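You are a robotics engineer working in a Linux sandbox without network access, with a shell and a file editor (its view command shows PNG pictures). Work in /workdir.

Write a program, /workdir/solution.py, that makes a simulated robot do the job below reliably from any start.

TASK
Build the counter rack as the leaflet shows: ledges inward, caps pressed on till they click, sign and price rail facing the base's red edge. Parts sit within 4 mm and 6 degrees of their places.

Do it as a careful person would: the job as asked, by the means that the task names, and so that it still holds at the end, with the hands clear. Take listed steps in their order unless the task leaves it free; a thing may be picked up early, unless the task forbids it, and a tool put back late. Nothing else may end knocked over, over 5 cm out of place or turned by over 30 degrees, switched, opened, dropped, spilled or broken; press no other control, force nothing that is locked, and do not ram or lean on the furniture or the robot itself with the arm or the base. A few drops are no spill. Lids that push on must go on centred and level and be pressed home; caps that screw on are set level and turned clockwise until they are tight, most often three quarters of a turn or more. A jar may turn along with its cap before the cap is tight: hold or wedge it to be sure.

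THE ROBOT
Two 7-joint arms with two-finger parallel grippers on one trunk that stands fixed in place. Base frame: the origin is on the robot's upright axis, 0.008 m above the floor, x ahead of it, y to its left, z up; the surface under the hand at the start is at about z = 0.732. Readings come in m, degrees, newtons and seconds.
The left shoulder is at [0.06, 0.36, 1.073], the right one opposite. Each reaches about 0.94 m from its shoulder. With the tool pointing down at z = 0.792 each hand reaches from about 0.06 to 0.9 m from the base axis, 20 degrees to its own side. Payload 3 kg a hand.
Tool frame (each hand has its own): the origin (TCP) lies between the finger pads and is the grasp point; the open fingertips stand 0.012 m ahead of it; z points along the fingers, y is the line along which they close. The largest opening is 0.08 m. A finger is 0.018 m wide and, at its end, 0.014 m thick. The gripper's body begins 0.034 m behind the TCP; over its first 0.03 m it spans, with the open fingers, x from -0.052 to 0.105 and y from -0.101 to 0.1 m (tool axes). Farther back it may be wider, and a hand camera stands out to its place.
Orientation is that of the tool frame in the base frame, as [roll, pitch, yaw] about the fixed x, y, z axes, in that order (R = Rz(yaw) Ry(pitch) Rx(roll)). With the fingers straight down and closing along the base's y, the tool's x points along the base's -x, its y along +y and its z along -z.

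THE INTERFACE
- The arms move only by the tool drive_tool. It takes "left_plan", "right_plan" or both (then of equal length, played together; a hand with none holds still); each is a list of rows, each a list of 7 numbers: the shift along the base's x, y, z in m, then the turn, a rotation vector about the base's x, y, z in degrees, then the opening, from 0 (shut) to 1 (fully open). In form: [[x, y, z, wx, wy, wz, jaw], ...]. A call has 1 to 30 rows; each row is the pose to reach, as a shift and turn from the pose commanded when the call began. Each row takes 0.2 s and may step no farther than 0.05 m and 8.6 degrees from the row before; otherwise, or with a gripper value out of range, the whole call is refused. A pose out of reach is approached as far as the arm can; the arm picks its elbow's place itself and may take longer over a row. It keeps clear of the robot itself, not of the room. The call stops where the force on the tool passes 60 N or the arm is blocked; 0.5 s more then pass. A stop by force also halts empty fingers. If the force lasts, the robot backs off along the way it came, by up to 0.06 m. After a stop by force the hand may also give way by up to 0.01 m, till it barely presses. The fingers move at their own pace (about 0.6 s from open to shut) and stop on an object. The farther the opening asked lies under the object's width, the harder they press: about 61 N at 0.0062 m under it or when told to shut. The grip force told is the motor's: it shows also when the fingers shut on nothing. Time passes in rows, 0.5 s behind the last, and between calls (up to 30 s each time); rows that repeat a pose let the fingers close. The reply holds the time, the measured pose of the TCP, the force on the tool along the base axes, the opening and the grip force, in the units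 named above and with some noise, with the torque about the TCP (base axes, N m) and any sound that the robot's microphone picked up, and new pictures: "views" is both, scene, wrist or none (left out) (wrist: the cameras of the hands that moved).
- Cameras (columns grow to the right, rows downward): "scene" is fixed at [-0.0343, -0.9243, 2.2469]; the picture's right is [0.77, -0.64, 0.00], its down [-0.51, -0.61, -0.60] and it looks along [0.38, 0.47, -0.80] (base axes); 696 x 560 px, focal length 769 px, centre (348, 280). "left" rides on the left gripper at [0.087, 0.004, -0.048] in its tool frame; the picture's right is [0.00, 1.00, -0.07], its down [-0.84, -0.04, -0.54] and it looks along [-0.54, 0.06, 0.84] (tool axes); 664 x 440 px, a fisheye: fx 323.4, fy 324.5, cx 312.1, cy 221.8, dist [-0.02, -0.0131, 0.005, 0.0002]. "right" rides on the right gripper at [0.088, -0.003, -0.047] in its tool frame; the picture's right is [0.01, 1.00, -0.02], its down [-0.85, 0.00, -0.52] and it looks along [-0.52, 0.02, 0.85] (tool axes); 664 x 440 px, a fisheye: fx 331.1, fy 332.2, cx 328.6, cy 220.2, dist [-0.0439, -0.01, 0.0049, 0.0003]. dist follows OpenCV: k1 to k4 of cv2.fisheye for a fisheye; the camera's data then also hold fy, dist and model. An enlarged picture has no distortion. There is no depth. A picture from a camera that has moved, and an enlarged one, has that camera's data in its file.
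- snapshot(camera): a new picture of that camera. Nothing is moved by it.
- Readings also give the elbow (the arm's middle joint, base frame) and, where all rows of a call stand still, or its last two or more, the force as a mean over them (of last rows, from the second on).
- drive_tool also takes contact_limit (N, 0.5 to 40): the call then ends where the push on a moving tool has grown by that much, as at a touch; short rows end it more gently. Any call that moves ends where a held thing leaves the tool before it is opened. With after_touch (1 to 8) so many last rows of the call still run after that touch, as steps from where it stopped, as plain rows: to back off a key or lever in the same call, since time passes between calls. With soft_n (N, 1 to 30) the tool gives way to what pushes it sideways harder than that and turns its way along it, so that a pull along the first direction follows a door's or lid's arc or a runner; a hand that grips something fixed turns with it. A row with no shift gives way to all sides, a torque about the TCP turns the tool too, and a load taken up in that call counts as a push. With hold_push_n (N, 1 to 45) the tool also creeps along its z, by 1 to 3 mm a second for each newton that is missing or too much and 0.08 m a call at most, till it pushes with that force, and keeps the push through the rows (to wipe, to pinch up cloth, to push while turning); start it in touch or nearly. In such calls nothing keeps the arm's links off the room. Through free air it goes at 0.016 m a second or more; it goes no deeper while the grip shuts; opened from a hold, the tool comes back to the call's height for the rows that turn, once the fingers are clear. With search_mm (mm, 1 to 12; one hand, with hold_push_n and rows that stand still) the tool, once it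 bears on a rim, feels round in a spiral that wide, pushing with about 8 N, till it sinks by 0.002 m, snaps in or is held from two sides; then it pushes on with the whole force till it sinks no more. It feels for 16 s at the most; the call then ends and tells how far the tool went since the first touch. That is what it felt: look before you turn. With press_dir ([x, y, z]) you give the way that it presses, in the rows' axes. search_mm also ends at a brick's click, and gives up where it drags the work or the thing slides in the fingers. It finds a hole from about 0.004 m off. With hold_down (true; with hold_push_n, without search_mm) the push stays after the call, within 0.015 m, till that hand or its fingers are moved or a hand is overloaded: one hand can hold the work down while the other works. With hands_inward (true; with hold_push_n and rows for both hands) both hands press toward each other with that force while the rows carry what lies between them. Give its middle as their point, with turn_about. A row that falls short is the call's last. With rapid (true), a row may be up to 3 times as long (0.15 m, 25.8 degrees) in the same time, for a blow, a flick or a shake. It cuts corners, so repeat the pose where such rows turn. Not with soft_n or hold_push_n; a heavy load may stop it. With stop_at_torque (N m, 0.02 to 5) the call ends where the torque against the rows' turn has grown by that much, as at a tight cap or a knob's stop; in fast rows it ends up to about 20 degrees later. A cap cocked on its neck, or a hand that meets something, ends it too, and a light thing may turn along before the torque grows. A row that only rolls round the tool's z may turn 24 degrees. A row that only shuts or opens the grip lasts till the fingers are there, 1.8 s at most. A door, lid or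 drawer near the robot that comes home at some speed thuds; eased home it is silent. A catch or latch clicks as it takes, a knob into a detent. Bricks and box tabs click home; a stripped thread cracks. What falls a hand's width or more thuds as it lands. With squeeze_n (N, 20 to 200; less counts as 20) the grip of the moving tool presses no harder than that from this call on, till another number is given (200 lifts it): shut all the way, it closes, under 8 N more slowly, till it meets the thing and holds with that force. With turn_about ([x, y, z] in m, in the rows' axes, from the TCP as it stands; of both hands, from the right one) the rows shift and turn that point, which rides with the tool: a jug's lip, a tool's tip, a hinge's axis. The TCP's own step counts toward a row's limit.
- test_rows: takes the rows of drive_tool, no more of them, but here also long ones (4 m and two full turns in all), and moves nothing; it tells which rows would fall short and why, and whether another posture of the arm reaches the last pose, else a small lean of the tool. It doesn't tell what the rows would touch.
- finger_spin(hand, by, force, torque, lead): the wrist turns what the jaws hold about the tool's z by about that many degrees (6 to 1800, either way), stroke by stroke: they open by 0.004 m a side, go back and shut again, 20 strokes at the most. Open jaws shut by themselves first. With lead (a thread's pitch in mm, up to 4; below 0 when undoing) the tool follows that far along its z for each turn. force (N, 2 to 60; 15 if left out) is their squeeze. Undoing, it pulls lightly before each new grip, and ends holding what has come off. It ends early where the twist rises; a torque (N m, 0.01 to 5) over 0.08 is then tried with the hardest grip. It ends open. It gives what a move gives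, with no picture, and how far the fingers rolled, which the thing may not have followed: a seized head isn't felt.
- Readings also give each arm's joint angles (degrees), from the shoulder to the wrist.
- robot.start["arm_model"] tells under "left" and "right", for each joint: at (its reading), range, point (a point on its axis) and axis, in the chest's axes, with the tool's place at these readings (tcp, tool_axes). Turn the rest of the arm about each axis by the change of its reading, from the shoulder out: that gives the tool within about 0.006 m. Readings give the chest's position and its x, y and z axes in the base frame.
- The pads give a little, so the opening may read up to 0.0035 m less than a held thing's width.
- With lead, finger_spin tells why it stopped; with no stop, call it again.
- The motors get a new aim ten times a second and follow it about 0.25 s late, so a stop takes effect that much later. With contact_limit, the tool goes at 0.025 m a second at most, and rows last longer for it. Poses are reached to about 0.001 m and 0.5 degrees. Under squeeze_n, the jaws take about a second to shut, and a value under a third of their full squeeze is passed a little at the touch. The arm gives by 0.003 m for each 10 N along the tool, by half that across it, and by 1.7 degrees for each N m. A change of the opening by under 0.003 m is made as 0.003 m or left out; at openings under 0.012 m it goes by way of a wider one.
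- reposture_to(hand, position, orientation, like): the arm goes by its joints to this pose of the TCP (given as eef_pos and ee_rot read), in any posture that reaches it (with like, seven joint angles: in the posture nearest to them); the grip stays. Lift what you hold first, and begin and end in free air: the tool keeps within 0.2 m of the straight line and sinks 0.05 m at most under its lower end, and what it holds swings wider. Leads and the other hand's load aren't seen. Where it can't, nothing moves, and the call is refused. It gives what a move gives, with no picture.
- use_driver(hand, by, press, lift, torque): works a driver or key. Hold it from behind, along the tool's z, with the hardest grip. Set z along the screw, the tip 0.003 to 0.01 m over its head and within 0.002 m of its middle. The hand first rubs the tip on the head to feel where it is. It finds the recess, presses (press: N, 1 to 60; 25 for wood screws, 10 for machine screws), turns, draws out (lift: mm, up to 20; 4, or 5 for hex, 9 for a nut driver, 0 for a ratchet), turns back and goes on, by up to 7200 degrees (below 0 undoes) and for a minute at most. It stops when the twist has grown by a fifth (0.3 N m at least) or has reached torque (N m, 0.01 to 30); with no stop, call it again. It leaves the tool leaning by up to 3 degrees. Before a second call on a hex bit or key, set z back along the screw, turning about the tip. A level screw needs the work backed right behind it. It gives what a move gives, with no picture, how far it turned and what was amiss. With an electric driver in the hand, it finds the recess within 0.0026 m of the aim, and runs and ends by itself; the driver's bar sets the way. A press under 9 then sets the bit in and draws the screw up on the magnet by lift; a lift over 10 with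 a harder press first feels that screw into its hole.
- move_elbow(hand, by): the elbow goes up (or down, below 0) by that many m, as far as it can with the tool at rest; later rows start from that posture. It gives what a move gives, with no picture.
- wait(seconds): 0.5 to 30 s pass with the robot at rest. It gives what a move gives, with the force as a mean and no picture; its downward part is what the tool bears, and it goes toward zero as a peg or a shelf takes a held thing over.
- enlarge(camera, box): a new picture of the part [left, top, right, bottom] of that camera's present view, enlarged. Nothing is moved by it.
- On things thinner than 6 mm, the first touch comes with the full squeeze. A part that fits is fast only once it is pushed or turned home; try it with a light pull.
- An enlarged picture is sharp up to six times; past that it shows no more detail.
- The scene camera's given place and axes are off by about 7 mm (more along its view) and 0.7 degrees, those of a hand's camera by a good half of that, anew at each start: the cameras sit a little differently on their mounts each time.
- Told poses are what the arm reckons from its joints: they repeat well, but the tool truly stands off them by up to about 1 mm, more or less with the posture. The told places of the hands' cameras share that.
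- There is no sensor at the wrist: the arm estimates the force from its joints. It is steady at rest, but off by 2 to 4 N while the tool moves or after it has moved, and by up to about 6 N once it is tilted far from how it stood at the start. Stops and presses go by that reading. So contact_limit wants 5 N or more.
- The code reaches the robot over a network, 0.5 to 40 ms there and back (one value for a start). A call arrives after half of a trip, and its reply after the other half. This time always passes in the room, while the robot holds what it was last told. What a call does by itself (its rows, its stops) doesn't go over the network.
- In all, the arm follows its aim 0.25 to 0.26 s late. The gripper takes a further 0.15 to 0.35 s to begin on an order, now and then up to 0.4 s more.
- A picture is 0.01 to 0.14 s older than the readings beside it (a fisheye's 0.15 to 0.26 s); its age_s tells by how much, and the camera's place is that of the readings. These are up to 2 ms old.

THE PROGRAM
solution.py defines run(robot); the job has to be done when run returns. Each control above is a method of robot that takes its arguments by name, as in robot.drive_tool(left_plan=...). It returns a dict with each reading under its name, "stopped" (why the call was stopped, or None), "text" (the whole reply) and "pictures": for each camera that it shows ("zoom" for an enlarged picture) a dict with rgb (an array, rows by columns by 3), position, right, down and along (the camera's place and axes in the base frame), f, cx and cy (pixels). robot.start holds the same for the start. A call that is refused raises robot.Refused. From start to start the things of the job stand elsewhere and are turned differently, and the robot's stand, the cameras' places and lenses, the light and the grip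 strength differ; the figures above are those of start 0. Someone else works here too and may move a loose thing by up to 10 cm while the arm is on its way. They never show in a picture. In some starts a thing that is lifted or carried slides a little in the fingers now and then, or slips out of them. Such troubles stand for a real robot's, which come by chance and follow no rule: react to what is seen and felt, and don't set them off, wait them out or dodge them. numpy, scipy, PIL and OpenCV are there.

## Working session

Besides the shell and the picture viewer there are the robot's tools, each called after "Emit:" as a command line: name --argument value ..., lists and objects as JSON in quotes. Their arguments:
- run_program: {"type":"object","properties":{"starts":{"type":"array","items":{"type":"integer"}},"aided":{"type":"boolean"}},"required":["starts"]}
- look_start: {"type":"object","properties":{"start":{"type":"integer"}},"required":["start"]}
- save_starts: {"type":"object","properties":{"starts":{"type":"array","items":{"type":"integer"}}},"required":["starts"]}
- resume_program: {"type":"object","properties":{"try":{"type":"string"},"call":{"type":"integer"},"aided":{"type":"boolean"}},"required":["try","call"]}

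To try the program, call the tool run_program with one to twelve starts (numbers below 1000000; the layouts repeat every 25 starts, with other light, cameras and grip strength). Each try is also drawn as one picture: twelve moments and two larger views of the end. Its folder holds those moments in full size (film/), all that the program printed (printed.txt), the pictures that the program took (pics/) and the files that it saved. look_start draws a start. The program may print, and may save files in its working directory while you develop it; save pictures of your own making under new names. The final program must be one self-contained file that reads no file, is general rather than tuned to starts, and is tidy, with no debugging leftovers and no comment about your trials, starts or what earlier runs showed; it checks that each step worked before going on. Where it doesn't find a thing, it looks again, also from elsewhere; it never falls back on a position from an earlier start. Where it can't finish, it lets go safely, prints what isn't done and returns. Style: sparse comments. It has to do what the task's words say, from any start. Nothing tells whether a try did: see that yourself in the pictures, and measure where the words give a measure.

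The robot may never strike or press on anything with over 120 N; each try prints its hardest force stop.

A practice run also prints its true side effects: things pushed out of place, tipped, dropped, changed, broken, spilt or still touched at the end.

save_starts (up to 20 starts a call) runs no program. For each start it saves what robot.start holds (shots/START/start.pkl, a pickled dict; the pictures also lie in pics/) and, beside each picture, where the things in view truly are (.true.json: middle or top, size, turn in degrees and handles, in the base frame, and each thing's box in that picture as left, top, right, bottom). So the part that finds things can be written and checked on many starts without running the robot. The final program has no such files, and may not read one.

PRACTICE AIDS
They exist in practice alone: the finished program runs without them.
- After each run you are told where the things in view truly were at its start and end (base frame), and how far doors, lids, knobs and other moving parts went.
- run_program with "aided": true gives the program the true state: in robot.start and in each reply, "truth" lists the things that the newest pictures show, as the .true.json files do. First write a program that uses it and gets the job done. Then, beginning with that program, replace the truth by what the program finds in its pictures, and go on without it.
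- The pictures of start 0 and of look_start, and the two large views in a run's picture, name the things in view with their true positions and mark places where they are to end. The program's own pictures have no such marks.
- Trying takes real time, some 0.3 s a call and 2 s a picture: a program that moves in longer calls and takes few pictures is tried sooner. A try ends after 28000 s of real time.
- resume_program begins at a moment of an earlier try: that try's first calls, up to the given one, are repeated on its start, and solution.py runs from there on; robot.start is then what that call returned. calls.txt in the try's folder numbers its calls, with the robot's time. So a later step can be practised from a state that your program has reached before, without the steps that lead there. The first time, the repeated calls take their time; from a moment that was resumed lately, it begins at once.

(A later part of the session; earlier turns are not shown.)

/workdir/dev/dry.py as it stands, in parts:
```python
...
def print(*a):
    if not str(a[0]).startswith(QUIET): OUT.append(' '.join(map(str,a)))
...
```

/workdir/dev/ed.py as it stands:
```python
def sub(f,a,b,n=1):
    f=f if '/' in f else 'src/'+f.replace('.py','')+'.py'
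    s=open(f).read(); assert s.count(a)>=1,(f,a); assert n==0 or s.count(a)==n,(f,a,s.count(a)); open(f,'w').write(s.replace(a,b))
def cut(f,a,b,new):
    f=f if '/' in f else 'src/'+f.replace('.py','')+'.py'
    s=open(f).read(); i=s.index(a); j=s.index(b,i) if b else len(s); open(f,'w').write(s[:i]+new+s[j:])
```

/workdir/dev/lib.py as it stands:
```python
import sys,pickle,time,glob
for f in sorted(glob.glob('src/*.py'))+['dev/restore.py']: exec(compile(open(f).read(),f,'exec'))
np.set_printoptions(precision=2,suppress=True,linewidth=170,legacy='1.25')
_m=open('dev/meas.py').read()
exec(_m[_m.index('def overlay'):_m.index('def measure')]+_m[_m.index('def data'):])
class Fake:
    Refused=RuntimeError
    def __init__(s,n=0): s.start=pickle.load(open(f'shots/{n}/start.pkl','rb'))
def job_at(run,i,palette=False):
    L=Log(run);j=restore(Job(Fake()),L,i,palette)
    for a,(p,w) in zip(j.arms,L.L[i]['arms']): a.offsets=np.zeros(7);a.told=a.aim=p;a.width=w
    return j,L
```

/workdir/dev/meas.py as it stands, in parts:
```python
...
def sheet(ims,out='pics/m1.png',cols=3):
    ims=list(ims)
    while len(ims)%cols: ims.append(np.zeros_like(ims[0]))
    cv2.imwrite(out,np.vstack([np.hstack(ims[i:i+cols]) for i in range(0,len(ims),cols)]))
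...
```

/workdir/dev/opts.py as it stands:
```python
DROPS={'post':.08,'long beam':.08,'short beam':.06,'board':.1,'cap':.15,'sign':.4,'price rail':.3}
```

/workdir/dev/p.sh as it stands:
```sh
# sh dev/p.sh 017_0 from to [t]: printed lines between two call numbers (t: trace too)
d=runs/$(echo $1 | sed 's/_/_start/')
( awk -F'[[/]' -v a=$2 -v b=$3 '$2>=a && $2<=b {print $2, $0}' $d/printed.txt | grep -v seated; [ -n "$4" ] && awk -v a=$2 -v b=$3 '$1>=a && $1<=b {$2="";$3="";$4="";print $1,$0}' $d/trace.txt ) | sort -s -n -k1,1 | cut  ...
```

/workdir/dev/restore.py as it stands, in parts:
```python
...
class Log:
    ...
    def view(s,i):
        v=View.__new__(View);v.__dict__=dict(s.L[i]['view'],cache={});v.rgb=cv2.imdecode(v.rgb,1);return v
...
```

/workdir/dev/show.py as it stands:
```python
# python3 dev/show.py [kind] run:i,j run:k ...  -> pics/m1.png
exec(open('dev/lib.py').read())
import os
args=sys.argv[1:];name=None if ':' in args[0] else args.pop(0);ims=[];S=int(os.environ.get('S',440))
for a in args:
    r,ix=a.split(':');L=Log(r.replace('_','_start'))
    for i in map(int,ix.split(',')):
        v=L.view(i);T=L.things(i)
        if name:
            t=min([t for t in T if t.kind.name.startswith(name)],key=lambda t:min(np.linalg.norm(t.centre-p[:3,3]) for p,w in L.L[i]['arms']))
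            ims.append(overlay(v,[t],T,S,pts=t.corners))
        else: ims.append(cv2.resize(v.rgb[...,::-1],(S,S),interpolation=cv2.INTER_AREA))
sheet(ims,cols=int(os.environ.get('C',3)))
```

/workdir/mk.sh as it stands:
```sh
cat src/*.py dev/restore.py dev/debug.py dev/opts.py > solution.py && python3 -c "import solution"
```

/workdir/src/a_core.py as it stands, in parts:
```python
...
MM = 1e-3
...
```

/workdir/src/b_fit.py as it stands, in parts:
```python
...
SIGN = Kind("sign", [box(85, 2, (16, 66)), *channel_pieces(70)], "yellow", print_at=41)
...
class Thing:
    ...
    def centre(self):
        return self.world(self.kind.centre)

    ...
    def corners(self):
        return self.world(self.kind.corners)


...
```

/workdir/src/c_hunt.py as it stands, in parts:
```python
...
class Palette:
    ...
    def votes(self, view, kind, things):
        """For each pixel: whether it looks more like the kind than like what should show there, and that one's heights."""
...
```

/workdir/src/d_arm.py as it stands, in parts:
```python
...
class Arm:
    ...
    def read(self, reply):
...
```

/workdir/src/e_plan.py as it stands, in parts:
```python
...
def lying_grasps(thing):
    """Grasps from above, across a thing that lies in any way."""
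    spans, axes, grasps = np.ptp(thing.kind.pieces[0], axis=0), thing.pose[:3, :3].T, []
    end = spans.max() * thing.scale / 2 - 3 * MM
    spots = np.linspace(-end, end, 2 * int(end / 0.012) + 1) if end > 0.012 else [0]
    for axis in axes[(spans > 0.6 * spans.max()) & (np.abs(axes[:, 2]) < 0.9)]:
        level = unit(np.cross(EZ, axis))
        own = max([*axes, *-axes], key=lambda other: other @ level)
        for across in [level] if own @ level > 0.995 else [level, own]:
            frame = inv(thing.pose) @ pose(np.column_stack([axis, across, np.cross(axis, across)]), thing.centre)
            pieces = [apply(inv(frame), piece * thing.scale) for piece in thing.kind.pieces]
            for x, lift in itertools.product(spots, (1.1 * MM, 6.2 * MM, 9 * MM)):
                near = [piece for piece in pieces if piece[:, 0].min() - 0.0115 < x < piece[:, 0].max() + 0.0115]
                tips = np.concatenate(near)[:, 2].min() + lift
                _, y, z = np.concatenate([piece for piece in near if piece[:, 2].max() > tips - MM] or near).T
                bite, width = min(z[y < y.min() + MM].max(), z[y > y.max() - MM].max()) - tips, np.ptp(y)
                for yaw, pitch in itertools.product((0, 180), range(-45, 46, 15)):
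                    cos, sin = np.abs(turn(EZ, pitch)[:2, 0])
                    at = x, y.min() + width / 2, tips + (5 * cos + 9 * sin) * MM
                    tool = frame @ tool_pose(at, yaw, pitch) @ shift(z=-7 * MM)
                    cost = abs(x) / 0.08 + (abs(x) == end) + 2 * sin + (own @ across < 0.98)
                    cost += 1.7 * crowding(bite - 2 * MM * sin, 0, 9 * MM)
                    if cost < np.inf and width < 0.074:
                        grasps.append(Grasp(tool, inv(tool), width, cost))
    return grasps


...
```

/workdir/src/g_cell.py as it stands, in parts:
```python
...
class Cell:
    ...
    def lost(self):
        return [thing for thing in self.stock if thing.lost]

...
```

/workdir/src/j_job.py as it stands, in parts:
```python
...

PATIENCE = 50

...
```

```bash
cd /workdir && echo "RESUME=('037_38',223)" > dev/opts.py && sh mk.sh && cat dev/debug.py
```

```text
# ---- debug harness
import pickle,time,traceback
np.set_printoptions(precision=2,suppress=True,linewidth=170)
_run=run;LOG=[];VIEWS=[];JOB=[];CALLS=[0]
_init=Job.__init__
RESUME=None
def _i(self,robot):
    if RESUME: robot.start=dict(robot.start,pictures={h:robot._r.snapshot(camera=h)['pictures'][h] for h in HANDS})
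    _init(self,robot);JOB.append(self)
    if RESUME: restore(self,Log(RESUME[0]),RESUME[1])
Job.__init__=_i
_look=Arm.look
def _l(self,*a,**k):
    v=_look(self,*a,**k);j=JOB[0]
    if len(LOG)==20:
        for e,w in zip(LOG,VIEWS): e['view'].update(pose=w.pose,eye=w.eye);w.cache={}
    d=dict(v.__dict__,cache={},blockers=[],rgb=cv2.imencode('.jpg',v.rgb,[cv2.IMWRITE_JPEG_QUALITY,97,cv2.IMWRITE_JPEG_SAMPLING_FACTOR,cv2.IMWRITE_JPEG_SAMPLING_FACTOR_444])[1])
    VIEWS.append(v) if len(VIEWS)<20 else 0
    LOG.append(dict(view=d,arms=[(a.pose,a.width) for a in j.arms],call=CALLS[0],by=[f.name for f in traceback.extract_stack()[-6:-1]],held=j.things.index(self.held) if self.held else None,grip=self.grip,
        lost=[(t.kind.name,t.pose,t.taken_from) for t in j.lost],bench=(j.bench.level,j.bench.sides),
        things=[(t.kind.name,t.pose,t.scale,len(t.kind.skin)) for t in j.things]))
    return v
Arm.look=_l
class Spy:
    def __init__(self,robot): self._r=robot;self.start=robot.start;self.Refused=robot.Refused;self.f=open('trace.txt','w');self.truth=[];self.h='left'
    def __getattr__(self,name):
        def call(**k):
            r=getattr(self._r,name)(**k);CALLS[0]+=1
            h=self.h=k['hand'] if 'hand' in k else 'left' if 'left_plan' in k else 'right' if 'right_plan' in k else self.h
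            extra=[l for l in r['text'].split('\n') if not l.startswith(('left_','right_','left joints','right joints','time_s','chest'))]
            if name!='enlarge': print(CALLS[0],name,r.get('time_s'),traceback.extract_stack()[-3].name,h,r.get(h+'_eef_pos'),r.get(h+'_contact_force'),r.get(h+'_gripper_width'),' '.join(extra)[:300],file=self.f)
            if 'heard' in r['text']: print('  HEARD',re.findall('heard.*',r['text']))
            if 'leant' in r['text']: print('  LEANT',re.findall('.*leant.*',r['text']))
            if r.get('truth'): self.truth.append((CALLS[0],r['truth']))
            return r
        return call
DROPS={}
DROP=[None,None];DICE=[];DROPPED=[]
_take=Fitter.take
def _t(self,arm,thing,grasp):
    if not DICE: DICE.append(np.random.default_rng(int(self.robot.start['pictures']['left']['rgb'].sum())%100000))
    d=DICE[0];DROP[:]=None,thing
    if thing not in DROPPED and d.random()<DROPS.get(thing.kind.name,0): DROP[0]=int(d.integers(6,44))
    _take(self,arm,thing,grasp)
Fitter.take=_t
_drive=drive_arms
def drive_arms(robot,plans,**o):
    a=next(iter(plans));P=list(plans[a])
    if a.held and a.held is DROP[1] and DROP[0] is not None and not o and len(P):
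        n=DROP[0];DROP[0]-=len(P)
        if DROP[0]<0:
            DROP[0]=None;DROPPED.append(a.held);P=(P+P[-1:]*3)[:n+3][:30];rows=a.rows(P)
            for r in rows[-3:]: r[6]=min(1,(a.width+.014)/.08)
            print('DROP',a.held.kind.name,n,a.held.moved(P[-2]@a.grip).centre)
            a.read(robot.drive_tool(**{a.hand+'_plan':rows}));a.aim=P[-1]
            return _drive(robot,{a:[a.aim]}) or 'regripped'
    return _drive(robot,plans,**o)
_print=print
def print(*a,**k):
    if 'file' in k: _print(*a,**k)
    else: _print('[%d/%d]'%(CALLS[0],len(LOG)),*a,**k)
def run(robot):
    spy=Spy(robot);t0=time.time();c0=time.process_time()
    try: _run(spy)
    except Exception: print(traceback.format_exc()[-1500:])
    pickle.dump(dict(log=LOG,truth=spy.truth),open('log.pkl','wb'));spy.f.close()
    _print(' '*3000,'\nreal %.0f cpu %.0f mem %d'%(time.time()-t0,time.process_time()-c0,__import__('resource').getrusage(0).ru_maxrss/1024))
```

Emit:
resume_program --try "037_start38" --call 1111 --aided true

```text
start 38: the program ran to its end; ended at 2499 s after 453 calls; force stops 1, the hardest at 68 N; side effects: none; picture: runs/038_start38/film.png
truly, at the start (base frame, m): shelf board middle [0.666, 0.407, 0.764], turned -2.0 degrees; yellow header sign middle [0.887, 0.263, 0.796], turned 95.0 degrees; green price rail middle [0.84, 0.259, 0.777], turned -85.0 degrees; shelf board middle [0.654, 0.226, 0.764], turned -19.0 degrees; counter rack base middle [0.746, -0.04, 0.768], turned -95.0 degrees; long beam middle [0.637, 0.001, 0.759], turned -95.0 degrees; long beam middle [0.557, 0.01, 0.759], turned -89.0 degrees; short beam middle [0.775, -0.216, 0.759], turned 9.0 degrees; short beam middle [0.813, -0.254, 0.759], turned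 -1.0 degrees; short beam middle [0.807, -0.288, 0.759], turned -1.0 degrees; long beam middle [0.609, -0.343, 0.759], turned -93.0 degrees; long beam middle [0.559, -0.255, 0.759], turned -101.0 degrees; short beam middle [0.833, -0.34, 0.759], turned -8.0 degrees; rack post middle [0.838, -0.446, 0.84], turned 89.0 degrees; rack post middle [0.787, -0.445, 0.84], turned -1.0 degrees; rack post middle [0.846, -0.502, 0.84], turned -1.0 degrees
truly, at the end (base frame, m): shelf board middle [0.67, -0.026, 0.907], turned -95.0 degrees; yellow header sign middle [0.733, -0.03, 0.93], turned -95.0 degrees; green price rail middle [0.607, -0.02, 0.911], turned -95.0 degrees; shelf board middle [0.67, -0.025, 0.823], turned -95.0 degrees; counter rack base middle [0.67, -0.025, 0.768], turned -95.0 degrees; long beam middle [0.73, -0.03, 0.899], turned 85.0 degrees; long beam middle [0.611, -0.02, 0.815], turned -95.0 degrees; short beam middle [0.679, 0.076, 0.899], turned 175.0 degrees; short beam middle [0.662, -0.126, 0.899], turned -5.0 degrees; short beam middle [0.679, 0.076, 0.815], turned 175.0 degrees; long beam middle [0.73, -0.031, 0.815], turned 85.0 degrees; long beam middle [0.611, -0.02, 0.899], turned -95.0 degrees; short beam middle [0.662, -0.126, 0.815], turned -5.0 degrees; rack post middle [0.619, 0.082, 0.84], turned -95.0 degrees; rack post middle [0.601, -0.122, 0.84], turned -5.0 degrees; rack post middle [0.722, -0.132, 0.84], turned 85.0 degrees
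                                                                                                                                                                                                                                                                                                                                                                                                                                                                                                                                                                                                                                                                                                                                                                                                                                                                                                                                                                                                                                                                                                                                                                                                                                                                                                                                                                                                                                                                                                                                                                                                                                                                                                                                                                                                                                                                                                                                                                                                                                                                                                                                                                                                                                                                                                                                                                                                                                                                                                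                                                                         
real 1004 cpu 437 mem 280
```

```bash
cd /workdir && sh dev/p.sh 038_38 0 500 | grep -vE "leg|track|grip|costs" | cut -c1-130 | head -50; grep -c . data/hunts_new.txt; grep -B3 False data/hunts_new.txt | cut -c1-90; echo "RESUME=('037_42',294)" > dev/opts.py && sh mk.sh; sed -n 1436,1444p runs/037_start42/calls.txt | cut -c1-100
```

```text
[0/0] rake sign [-49.5  49.5   0. ] [0.75 0.16 0.77] [ 0.09 -0.33 -0.94] [-0.24  0.91 -0.34] 5.1
[9/1]    jogged 0.77 0.77 [-0.96 -0.31]
[9/1]    confirm sign 0.77 [-0.95 -0.32] 0.09
[18/2]    jogged 0.41 0.65 [  9.45 -11.02]
[18/2]    confirm sign 0.41 [ 1.19 -1.43] 0.2
[18/2] Setback: a sign is not where it was
[32/6]    hunt sign 0.88 0.48 [0.75 0.15 0.75] 96 low -0.4
[46/9]    hunt sign 0.84 0.63 [0.75 0.15 0.75] 95 low -0.5
[46/9]    confirm price rail 0.9 [-0.09  0.02] 0.07
[68/13]    rack 0.78 [0.23 0.07] 0.06
[68/13] take sign left [0.75 0.15 0.75] 95 [-65.17  16.27   6.35] [ 0.26 -0.96  0.09]
[77/14]    confirm sign 0.94 [-1.13  0.44] 0.01
[83/14]    width 13.7 15.1
[84/14] Setback: a sign slipped out of the fingers
[104/18]    hunt sign 0.94 0.40 [0.75 0.14 0.75] 94 low 0.0
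[117/21]    hunt sign 0.94 0.60 [0.75 0.14 0.75] 94 low -0.6
[117/21]    confirm price rail 0.84 [0.06 0.19] 0.08
[136/25]    rack 0.81 [0.08 0.06] 0.05
[136/25] rake sign [-60.62  35.     0.  ] [0.77 0.13 0.77] [ 0.38 -0.66 -0.64] [ 0.32 -0.56  0.77] 3.6
[145/26]    confirm sign 0.88 [-0.5   0.04] 0.15
[152/27]    jogged 0.06 0.54 [ 16.46 -10.42]
[152/27]    confirm sign 0.06 [ 0.54 -0.67] 0.52
[152/27] Setback: a sign is not where it was
[166/31]    hunt sign 0.88 0.52 [0.73 0.16 0.75] 94 low 0.0
[176/34]    hunt sign 0.82 0.63 [0.73 0.16 0.75] 95 low -0.2
[176/34]    confirm price rail 0.95 [ 0.09 -0.21] 0.07
[196/38]    rack 0.84 [-0.25  0.05] 0.03
[196/38] take sign left [0.73 0.16 0.75] 95 [-76.04  14.87   6.58] [-0.   -1.    0.08]
[204/39]    confirm sign 0.96 [-0.41  0.16] 0.02
[207/39]    width 0.0 15.1
[209/39] Setback: the fingers missed a sign
[226/43]    hunt sign 0.93 0.41 [0.74 0.16 0.75] 95 low -0.7
[239/46]    hunt sign 0.89 0.63 [0.73 0.16 0.75] 94 low -0.5
[239/46]    confirm price rail 0.89 [ 0.09 -0.17] 0.07
[258/50]    rack 0.86 [ 0.06 -0.19] 0.02
[258/50] take sign left [0.73 0.16 0.75] 94 [-76.04  15.01   6.6 ] [ 0.   -1.    0.08]
[266/51]    confirm sign 0.97 [ 0.31 -0.07] 0.09
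[269/51]    width 0.0 15.0
[271/51] Setback: the fingers missed a sign
[285/55]    hunt sign 0.92 0.41 [0.74 0.16 0.75] 96 low -0.5
[297/58]    hunt sign 0.85 0.63 [0.73 0.16 0.75] 95 low -0.3
[297/58]    confirm price rail 0.91 [-0.09  0.18] 0.19
[316/62]    rack 0.85 [-0.1   0.05] 0.01
[316/62] take sign left [0.73 0.16 0.75] 95 [-52.5   16.8    6.43] [ 0.26 -0.96  0.08]
[324/63]    confirm sign 0.94 [ 0.12 -0.24] 0.0
[327/63]    width 13.7 15.1
[330/64] pass [ 0.64 -0.24  1.08] [-0.14 -0.86 -0.49] [-0.39  0.56 -0.73] [13.02  0.   59.07]
[345/66]    width 3.0 3.7 [-2.1 -1.3  1.4]
[351/66] mount sign right
[373/72] take price rail left [0.85 0.26 0.78] 0 [ 0.   -4.04 28.32] [ 0.    0.14 -0.99]
457
032_54 198 sign
   hunt sign 0.96 -1.20 [0.86 0.34 0.79] 0 low 17.5
   hunt sign 0.95 -1.28 [0.86 0.34 0.79] 0 low 17.4
  -> False [864.1 341.4 785.8]
032_54 210 sign
   hunt sign 0.00 -1.00 [1.01 0.27 0.9 ] 139 low 125.0
  -> False [864.6 341.5 785.2]
--
032_54 228 sign
   hunt sign 0.94 -1.00 [0.91 0.34 0.78] 9 low 14.3
   hunt sign 0.94 -1.00 [0.91 0.34 0.78] 9 low 14.3
  -> False [906.9 338.5 784.6]
032_54 240 sign
   hunt sign 0.00 -1.00 [1.05 0.59 0.9 ] 64 low 91.6
  -> False [853.6 339.6 784.8]
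--
  -> True [753.8 250.  753. ]
033_50 264 post
   hunt post 0.55 -0.95 [0.69 0.07 0.75] 92 low -0.3
  -> False [618.9 -29.6 894.8]
--
037_42 194 cap
   hunt cap 0.95 -0.04 [0.64 0.11 0.91] 2 low 157.0
   hunt cap 0.00 -0.07 [0.64 0.11 0.91] 7 low 150.6
  -> False [639.7 137.7 979.8]
1436 2249.1 s drive_tool
1437 2251.0 s drive_tool
1438 2253.0 s drive_tool
1439 2253.9 s drive_tool
1440 2255.0 s drive_tool
1441 2257.0 s drive_tool
1442 2258.9 s drive_tool
1443 2260.6 s drive_tool
1444 2261.9 s drive_tool
```

```bash
cd /workdir && export OMP_NUM_THREADS=1; python3 - <<'E'
exec(open('dev/ed.py').read())
sub('e_plan','''                near = [piece for piece in pieces if piece[:, 0].min() - 0.0115 < x < piece[:, 0].max() + 0.0115]
''','''                near, between = ([piece for piece in pieces if piece[:, 0].min() - k < x < piece[:, 0].max() + k]
                                 for k in (11.5 * MM, 3 * MM))
''')
sub('e_plan','if cost < np.inf and width < 0.074:','if cost < np.inf and width < 0.074 and len(between) == len(near):')
sub('j_job','PATIENCE = 50','PATIENCE = 75')
E
sh mk.sh; grep -E "hunt sign|Setback" runs/032_start54/printed.txt | head -20 | cut -c1-110; python3 dev/show.py 032_54:194,195,198
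```

```text
[500/100] Setback: a long beam is not where it was
[986/194] Setback: no hand can take a sign
[1004/198]    hunt sign 0.97 0.24 [0.86 0.34 0.79] 0 low 17.5
[1015/201]    hunt sign 0.92 0.28 [0.86 0.34 0.79] 0 low 17.6
[1056/206] Setback: the fingers missed a sign
[1072/210]    hunt sign 0.92 0.12 [0.91 0.34 0.78] 8 low 15.2
[1082/213]    hunt sign 0.87 0.14 [0.91 0.34 0.78] 8 low 16.2
[1133/224] Setback: no hand can take a sign
[1151/228]    hunt sign 0.85 -0.31 [0.91 0.34 0.78] 9 low 8.7
[1162/231]    hunt sign 0.80 -0.41 [0.9  0.34 0.78] 6 low 15.8
[1214/240]    hunt sign 0.84 0.17 [0.91 0.29 0.79] 8 low 17.4
[1223/243]    hunt sign 0.88 0.24 [0.91 0.29 0.79] 8 low 17.0
[1319/270] Setback: a price rail is nowhere to be seen
[1401/294] Setback: a price rail is nowhere to be seen
[1501/321] Setback: a price rail is nowhere to be seen
[1598/348] Setback: a price rail is nowhere to be seen
[1679/372] Setback: a price rail is nowhere to be seen
[1779/399] Setback: a price rail is nowhere to be seen
[1875/426] Setback: a price rail is nowhere to be seen
[1972/453] Setback: a price rail is nowhere to be seen
```

Emit:
resume_program --try "037_start42" --call 1439 --aided true

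```text
start 42: the program ran to its end; ended at 3925 s after 740 calls; force stops 0; side effects: none; picture: runs/039_start42/film.png
truly, at the start (base frame, m): shelf board middle [0.654, 0.478, 0.767], turned 27.0 degrees; yellow header sign middle [0.878, 0.334, 0.8], turned -103.0 degrees; green price rail middle [0.829, 0.345, 0.78], turned -103.0 degrees; shelf board middle [0.658, 0.282, 0.767], turned 11.0 degrees; counter rack base middle [0.768, 0.056, 0.77], turned -82.0 degrees; long beam middle [0.629, 0.018, 0.761], turned -90.0 degrees; long beam middle [0.563, 0.046, 0.761], turned -88.0 degrees; short beam middle [0.813, -0.131, 0.761], turned -10.0 degrees; short beam middle [0.834, -0.173, 0.761], turned -10.0 degrees; short beam middle [0.835, -0.238, 0.761], turned -9.0 degrees; long beam middle [0.638, -0.224, 0.761], turned -90.0 degrees; long beam middle [0.582, -0.23, 0.761], turned -92.0 degrees; short beam middle [0.839, -0.275, 0.761], turned -5.0 degrees; rack post middle [0.85, -0.342, 0.848], turned 73.0 degrees; rack post middle [0.801, -0.322, 0.848], turned -22.0 degrees; rack post middle [0.837, -0.402, 0.848], turned -23.0 degrees
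truly, at the end (base frame, m): shelf board middle [0.656, 0.035, 0.919], turned 98.0 degrees; yellow header sign middle [0.72, 0.043, 0.944], turned -82.0 degrees; green price rail middle [0.602, 0.033, 0.913], turned -82.0 degrees; shelf board middle [0.656, 0.035, 0.829], turned 98.0 degrees; counter rack base middle [0.654, 0.034, 0.77], turned -82.0 degrees; long beam middle [0.718, 0.043, 0.911], turned 98.0 degrees; long beam middle [0.718, 0.043, 0.821], turned 98.0 degrees; short beam middle [0.669, -0.073, 0.911], turned 8.0 degrees; short beam middle [0.64, 0.142, 0.821], turned -172.0 degrees; short beam middle [0.669, -0.074, 0.821], turned 8.0 degrees; long beam middle [0.591, 0.025, 0.821], turned -82.0 degrees; long beam middle [0.591, 0.026, 0.911], turned -82.0 degrees; short beam middle [0.64, 0.142, 0.911], turned -172.0 degrees; rack post middle [0.734, -0.065, 0.848], turned 98.0 degrees; rack post middle [0.605, -0.083, 0.848], turned 8.0 degrees; rack post middle [0.575, 0.134, 0.848], turned -82.0 degrees
                                                                                                                                                                                                                                                                                                                                                                                                                                                                                                                                                                                                                                                                                                                                                                                                                                                                                                                                                                                                                                                                                                                                                                                                                                                                                                                                                                                                       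                                                                                                                                                                                                                                                                                                                                                                                                                                                                                                                                                                                                                                                                                                                                                                                                                                                                                                                                                                                                                                                                                                                                                                  
real 1812 cpu 527 mem 365
```

```bash
cd /workdir && export OMP_NUM_THREADS=1; sh dev/p.sh 039_42 0 800 | grep -vE "leg|track|grip|costs|rack|hunt" | cut -c1-130 | head -70; cat > dev/t1.py <<'E'
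exec(open('dev/lib.py').read())
j,L=job_at('032_54',198,True)
thing=j.lost[0];known=j.things
print([(t.kind.name,round(t.corners[:,2].min(),3)) for t in known if t.centre[1]>.15],{n:len(t.data) for n,t in j.palette.trees.items()})
ims=[]
for i in (194,195,198):
    v=L.view(i);vo=j.palette.votes(v,SIGN,known)
    ims+=[cv2.resize(v.rgb[...,::-1],(330,330))]+[cv2.resize(cv2.cvtColor(np.uint8(np.clip(k,0,255)),cv2.COLOR_GRAY2BGR),(330,330)) for k in (127+127*vo[...,0],(vo[...,1]-.7)*900,(vo[...,2]-.7)*900)]
sheet(ims,cols=4)
E
python3 dev/t1.py
```

```text
[28/7] rake price rail [-14.14  14.14   0.  ] [ 0.65 -0.05  0.92] [ 0.15 -0.09 -0.98] [ 0.85 -0.49  0.17] 1.3
[32/8]    confirm price rail 0.96 [ 0.05 -1.02] 0.02
[38/9]    jogged 0.74 0.94 [11.63  0.57]
[38/9]    confirm price rail 0.94 [11.63  0.57] 0.28
[38/9] rake price rail [ -5.18 -19.32   0.  ] [0.63 0.12 0.92] [ 0.12  0.12 -0.98] [-0.7  -0.7  -0.17] 1.2
[47/10]    confirm price rail 0.89 [-0.15  0.72] 0.03
[53/11]    jogged 0.53 0.95 [ 5.82 13.97]
[53/11]    confirm price rail 0.95 [ 5.82 13.97] 0.69
[53/11] Setback: a price rail stands otherwise than it seemed
[69/15] rake price rail [ -5.18 -19.32   0.  ] [0.63 0.12 0.92] [ 0.24  0.24 -0.94] [0.66 0.66 0.34] 1.6
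[73/16]    confirm price rail 0.94 [ 0.36 -0.05] 0.03
[80/17]    jogged 0.57 0.95 [ 4.64 16.09]
[80/17]    confirm price rail 0.95 [ 4.64 16.09] 0.09
[80/17] Setback: a price rail stands otherwise than it seemed
[94/21] rake price rail [ -0. -20.   0.] [0.61 0.1  0.93] [ 0. -0. -1.] [ 0.5   0.87 -0.  ] 4.4
[98/22]    confirm price rail 0.95 [-0.12 -0.15] 0.01
[105/23]    confirm price rail 0.87 [1.28 0.61] 1.44
[105/23] take price rail left [0.6  0.01 0.91] 90 [ 64.07 -12.41  12.98] [-0.  1. -0.]
[108/24]    confirm price rail 0.96 [ 1.61 -0.42] 1.35
[111/24] Setback: the fingers missed a price rail
[149/35] rake price rail [-5.18 19.32  0.  ] [ 0.62 -0.04  0.93] [ 0.  0. -1.] [-0.71  0.71  0.  ] 4.4
[152/36]    confirm price rail 0.95 [-0.2  -0.04] 0.03
[159/37]    confirm price rail 0.94 [2.09 1.75] 0.08
[159/37] rake price rail [ -0. -20.   0.] [0.6  0.1  0.93] [-0.  0. -1.] [-0.5  -0.87  0.  ] 4.4
[163/38]    confirm price rail 0.93 [-0.02 -0.1 ] 0.03
[169/39]    confirm price rail 0.93 [ 2.68 -0.87] 0.03
[169/39] rake price rail [-5.18 19.32  0.  ] [ 0.62 -0.04  0.93] [ 0. -0. -1.] [-0.71  0.71 -0.  ] 4.4
[173/40]    confirm price rail 0.95 [0.01 0.34] 0.03
[179/41]    confirm price rail 0.93 [2.47 1.86] 0.04
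[179/41] rake price rail [ -0. -20.   0.] [0.6  0.1  0.93] [ 0. -0. -1.] [-0.5  -0.87  0.  ] 4.4
[183/42]    confirm price rail 0.93 [-0.02 -0.48] 0.03
[190/43]    confirm price rail 0.93 [ 3.03 -2.  ] 0.05
[190/43] rake price rail [-5.18 19.32  0.  ] [ 0.62 -0.04  0.93] [-0. -0. -1.] [-0.71  0.71 -0.  ] 4.4
[194/44]    confirm price rail 0.95 [0.13 0.21] 0.02
[201/45]    confirm price rail 0.93 [1.84 2.74] 0.02
[201/45] rake price rail [ -0. -20.   0.] [0.6  0.1  0.93] [ 0. -0. -1.] [-0.5  -0.87 -0.  ] 4.4
[205/46]    confirm price rail 0.93 [ 0.02 -0.71] 0.01
[214/47]    jogged 0.67 0.93 [ 3.19 -1.46]
[214/47]    confirm price rail 0.93 [ 3.19 -1.46] 0.02
[214/47] rake price rail [-5.18 19.32  0.  ] [ 0.62 -0.04  0.93] [ 0. -0. -1.] [-0.71  0.71 -0.  ] 4.4
[218/48]    confirm price rail 0.95 [0.22 0.49] 0.03
[225/49]    confirm price rail 0.94 [1.75 2.56] 0.0
[225/49] rake price rail [ -0. -20.   0.] [0.6  0.1  0.93] [ 0.  0. -1.] [-0.5  -0.87  0.  ] 4.4
[229/50]    confirm price rail 0.93 [-0.26 -0.52] 0.02
[236/51]    confirm price rail 0.93 [2.88 0.01] 0.0
[236/51] rake price rail [-5.18 19.32  0.  ] [ 0.62 -0.05  0.93] [ 0.12 -0.12 -0.98] [-0.7   0.7  -0.17] 4.7
[240/52]    confirm price rail 0.95 [0.05 0.67] 0.01
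[246/53]    confirm price rail 0.94 [2.42 1.78] 0.04
[246/53] rake price rail [ -0. -20.   0.] [0.6  0.11 0.93] [-0.  0. -1.] [ 0.5   0.87 -0.  ] 4.4
[250/54]    confirm price rail 0.94 [ 0.22 -0.5 ] 0.0
[257/55]    confirm price rail 0.83 [ 1.53 -1.11] 0.82
[257/55] take price rail left [0.6  0.01 0.91] 90 [-65.88  -9.15  13.02] [ 0.26  0.97 -0.01]
[261/56]    jogged 0.77 0.98 [3.01 0.87]
[261/56]    confirm price rail 0.98 [3.01 0.87] 0.91
[264/56] Setback: the fingers missed a price rail
[302/67] rake price rail [-10.35  38.64   0.  ] [ 0.63 -0.05  0.93] [ 0.12 -0.12 -0.98] [-0.7   0.7  -0.17] 4.7
[306/68]    confirm price rail 0.95 [-0.32  0.2 ] 0.01
[313/69]    jogged 0.65 0.96 [  5.29 -10.8 ]
[313/69]    confirm price rail 0.96 [  5.29 -10.8 ] 0.4
[313/69] rake price rail [ -0. -20.   0.] [0.6  0.1  0.93] [-0. -0. -1.] [-0.5  -0.87  0.  ] 4.4
[318/70]    confirm price rail 0.81 [-0.09 -0.21] 0.0
[324/71]    jogged 0.76 0.78 [ 2.59 -1.07]
[324/71]    confirm price rail 0.76 [ 2.48 -0.27] 0.34
[324/71] rake price rail [-5.18 19.32  0.  ] [ 0.62 -0.05  0.93] [ 0.  0. -1.] [-0.71  0.71 -0.  ] 4.4
[329/72]    confirm price rail 0.93 [ 0.43 -0.79] 0.02
[336/73]    confirm price rail 0.93 [1.99 2.58] 0.0
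[336/73] rake price rail [ -0. -20.   0.] [0.6  0.1  0.93] [ 0. -0. -1.] [-0.5  -0.87 -0.  ] 4.4
[340/74]    confirm price rail 0.87 [-0.04 -0.34] 0.02
[348/75]    jogged 0.78 0.78 [ 2.84 -0.69]
[348/75]    confirm price rail 0.78 [ 2.84 -0.7 ] 0.07
[('price rail', 0.755), ('sign stand', 0.736), ('sign stand', 0.736)] {'bench': 600, 'room': 599, 'long beam': 587, 'short beam': 594, 'board': 596, 'sign stand': 589, 'base': 600, 'post stand': 600, 'cap': 540, 'price rail': 573, 'sign': 0, 'post': 540, 'leaflet': 599}
```

View /workdir/pics/m1.png

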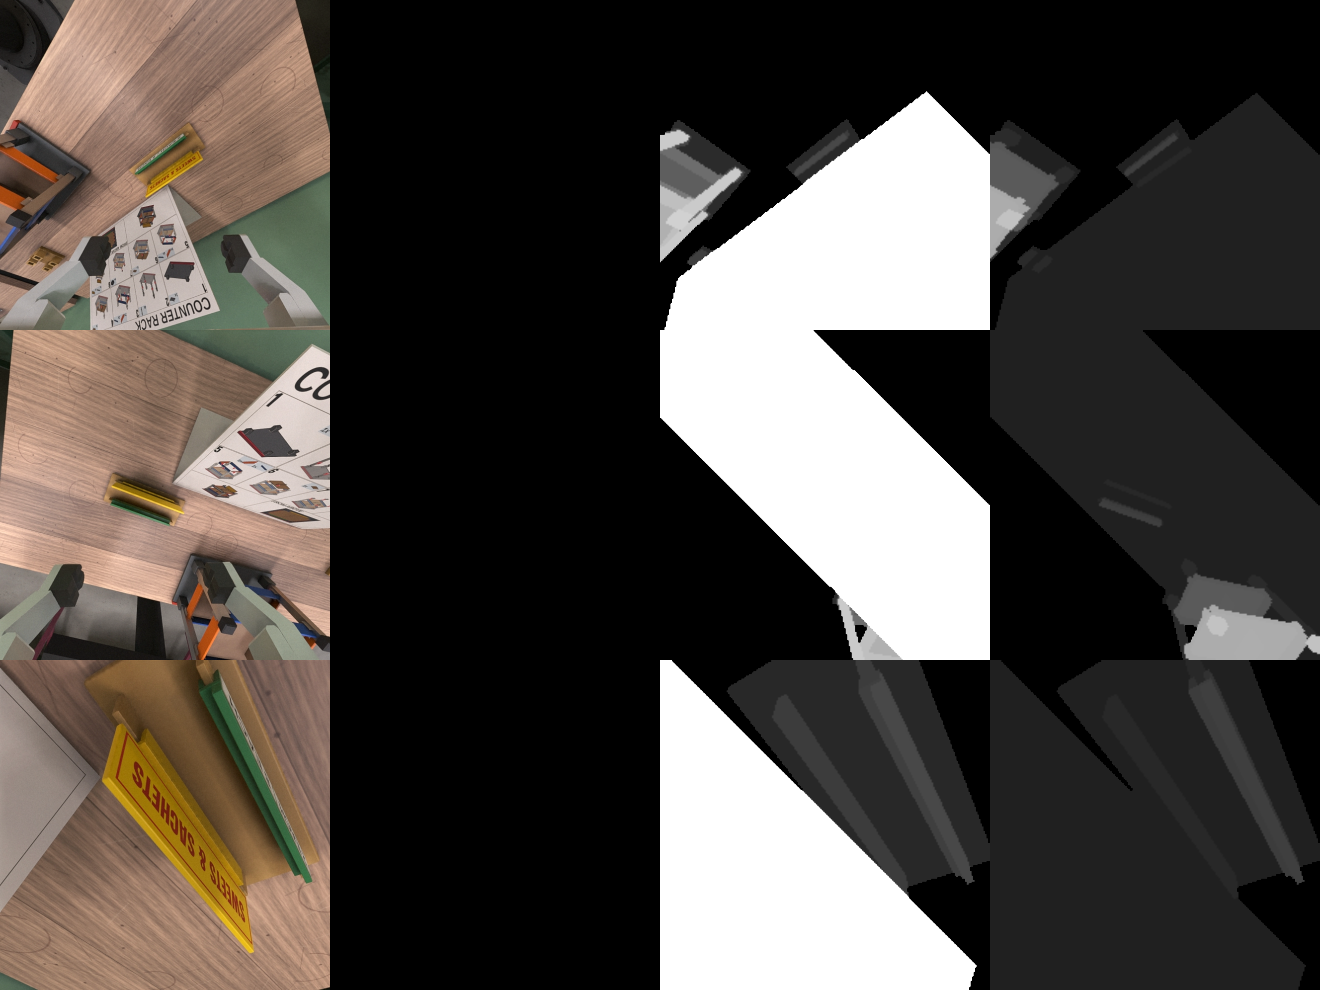

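```bash
cd /workdir && : > dev/opts.py && sh mk.sh
```

```text
(no output)
```

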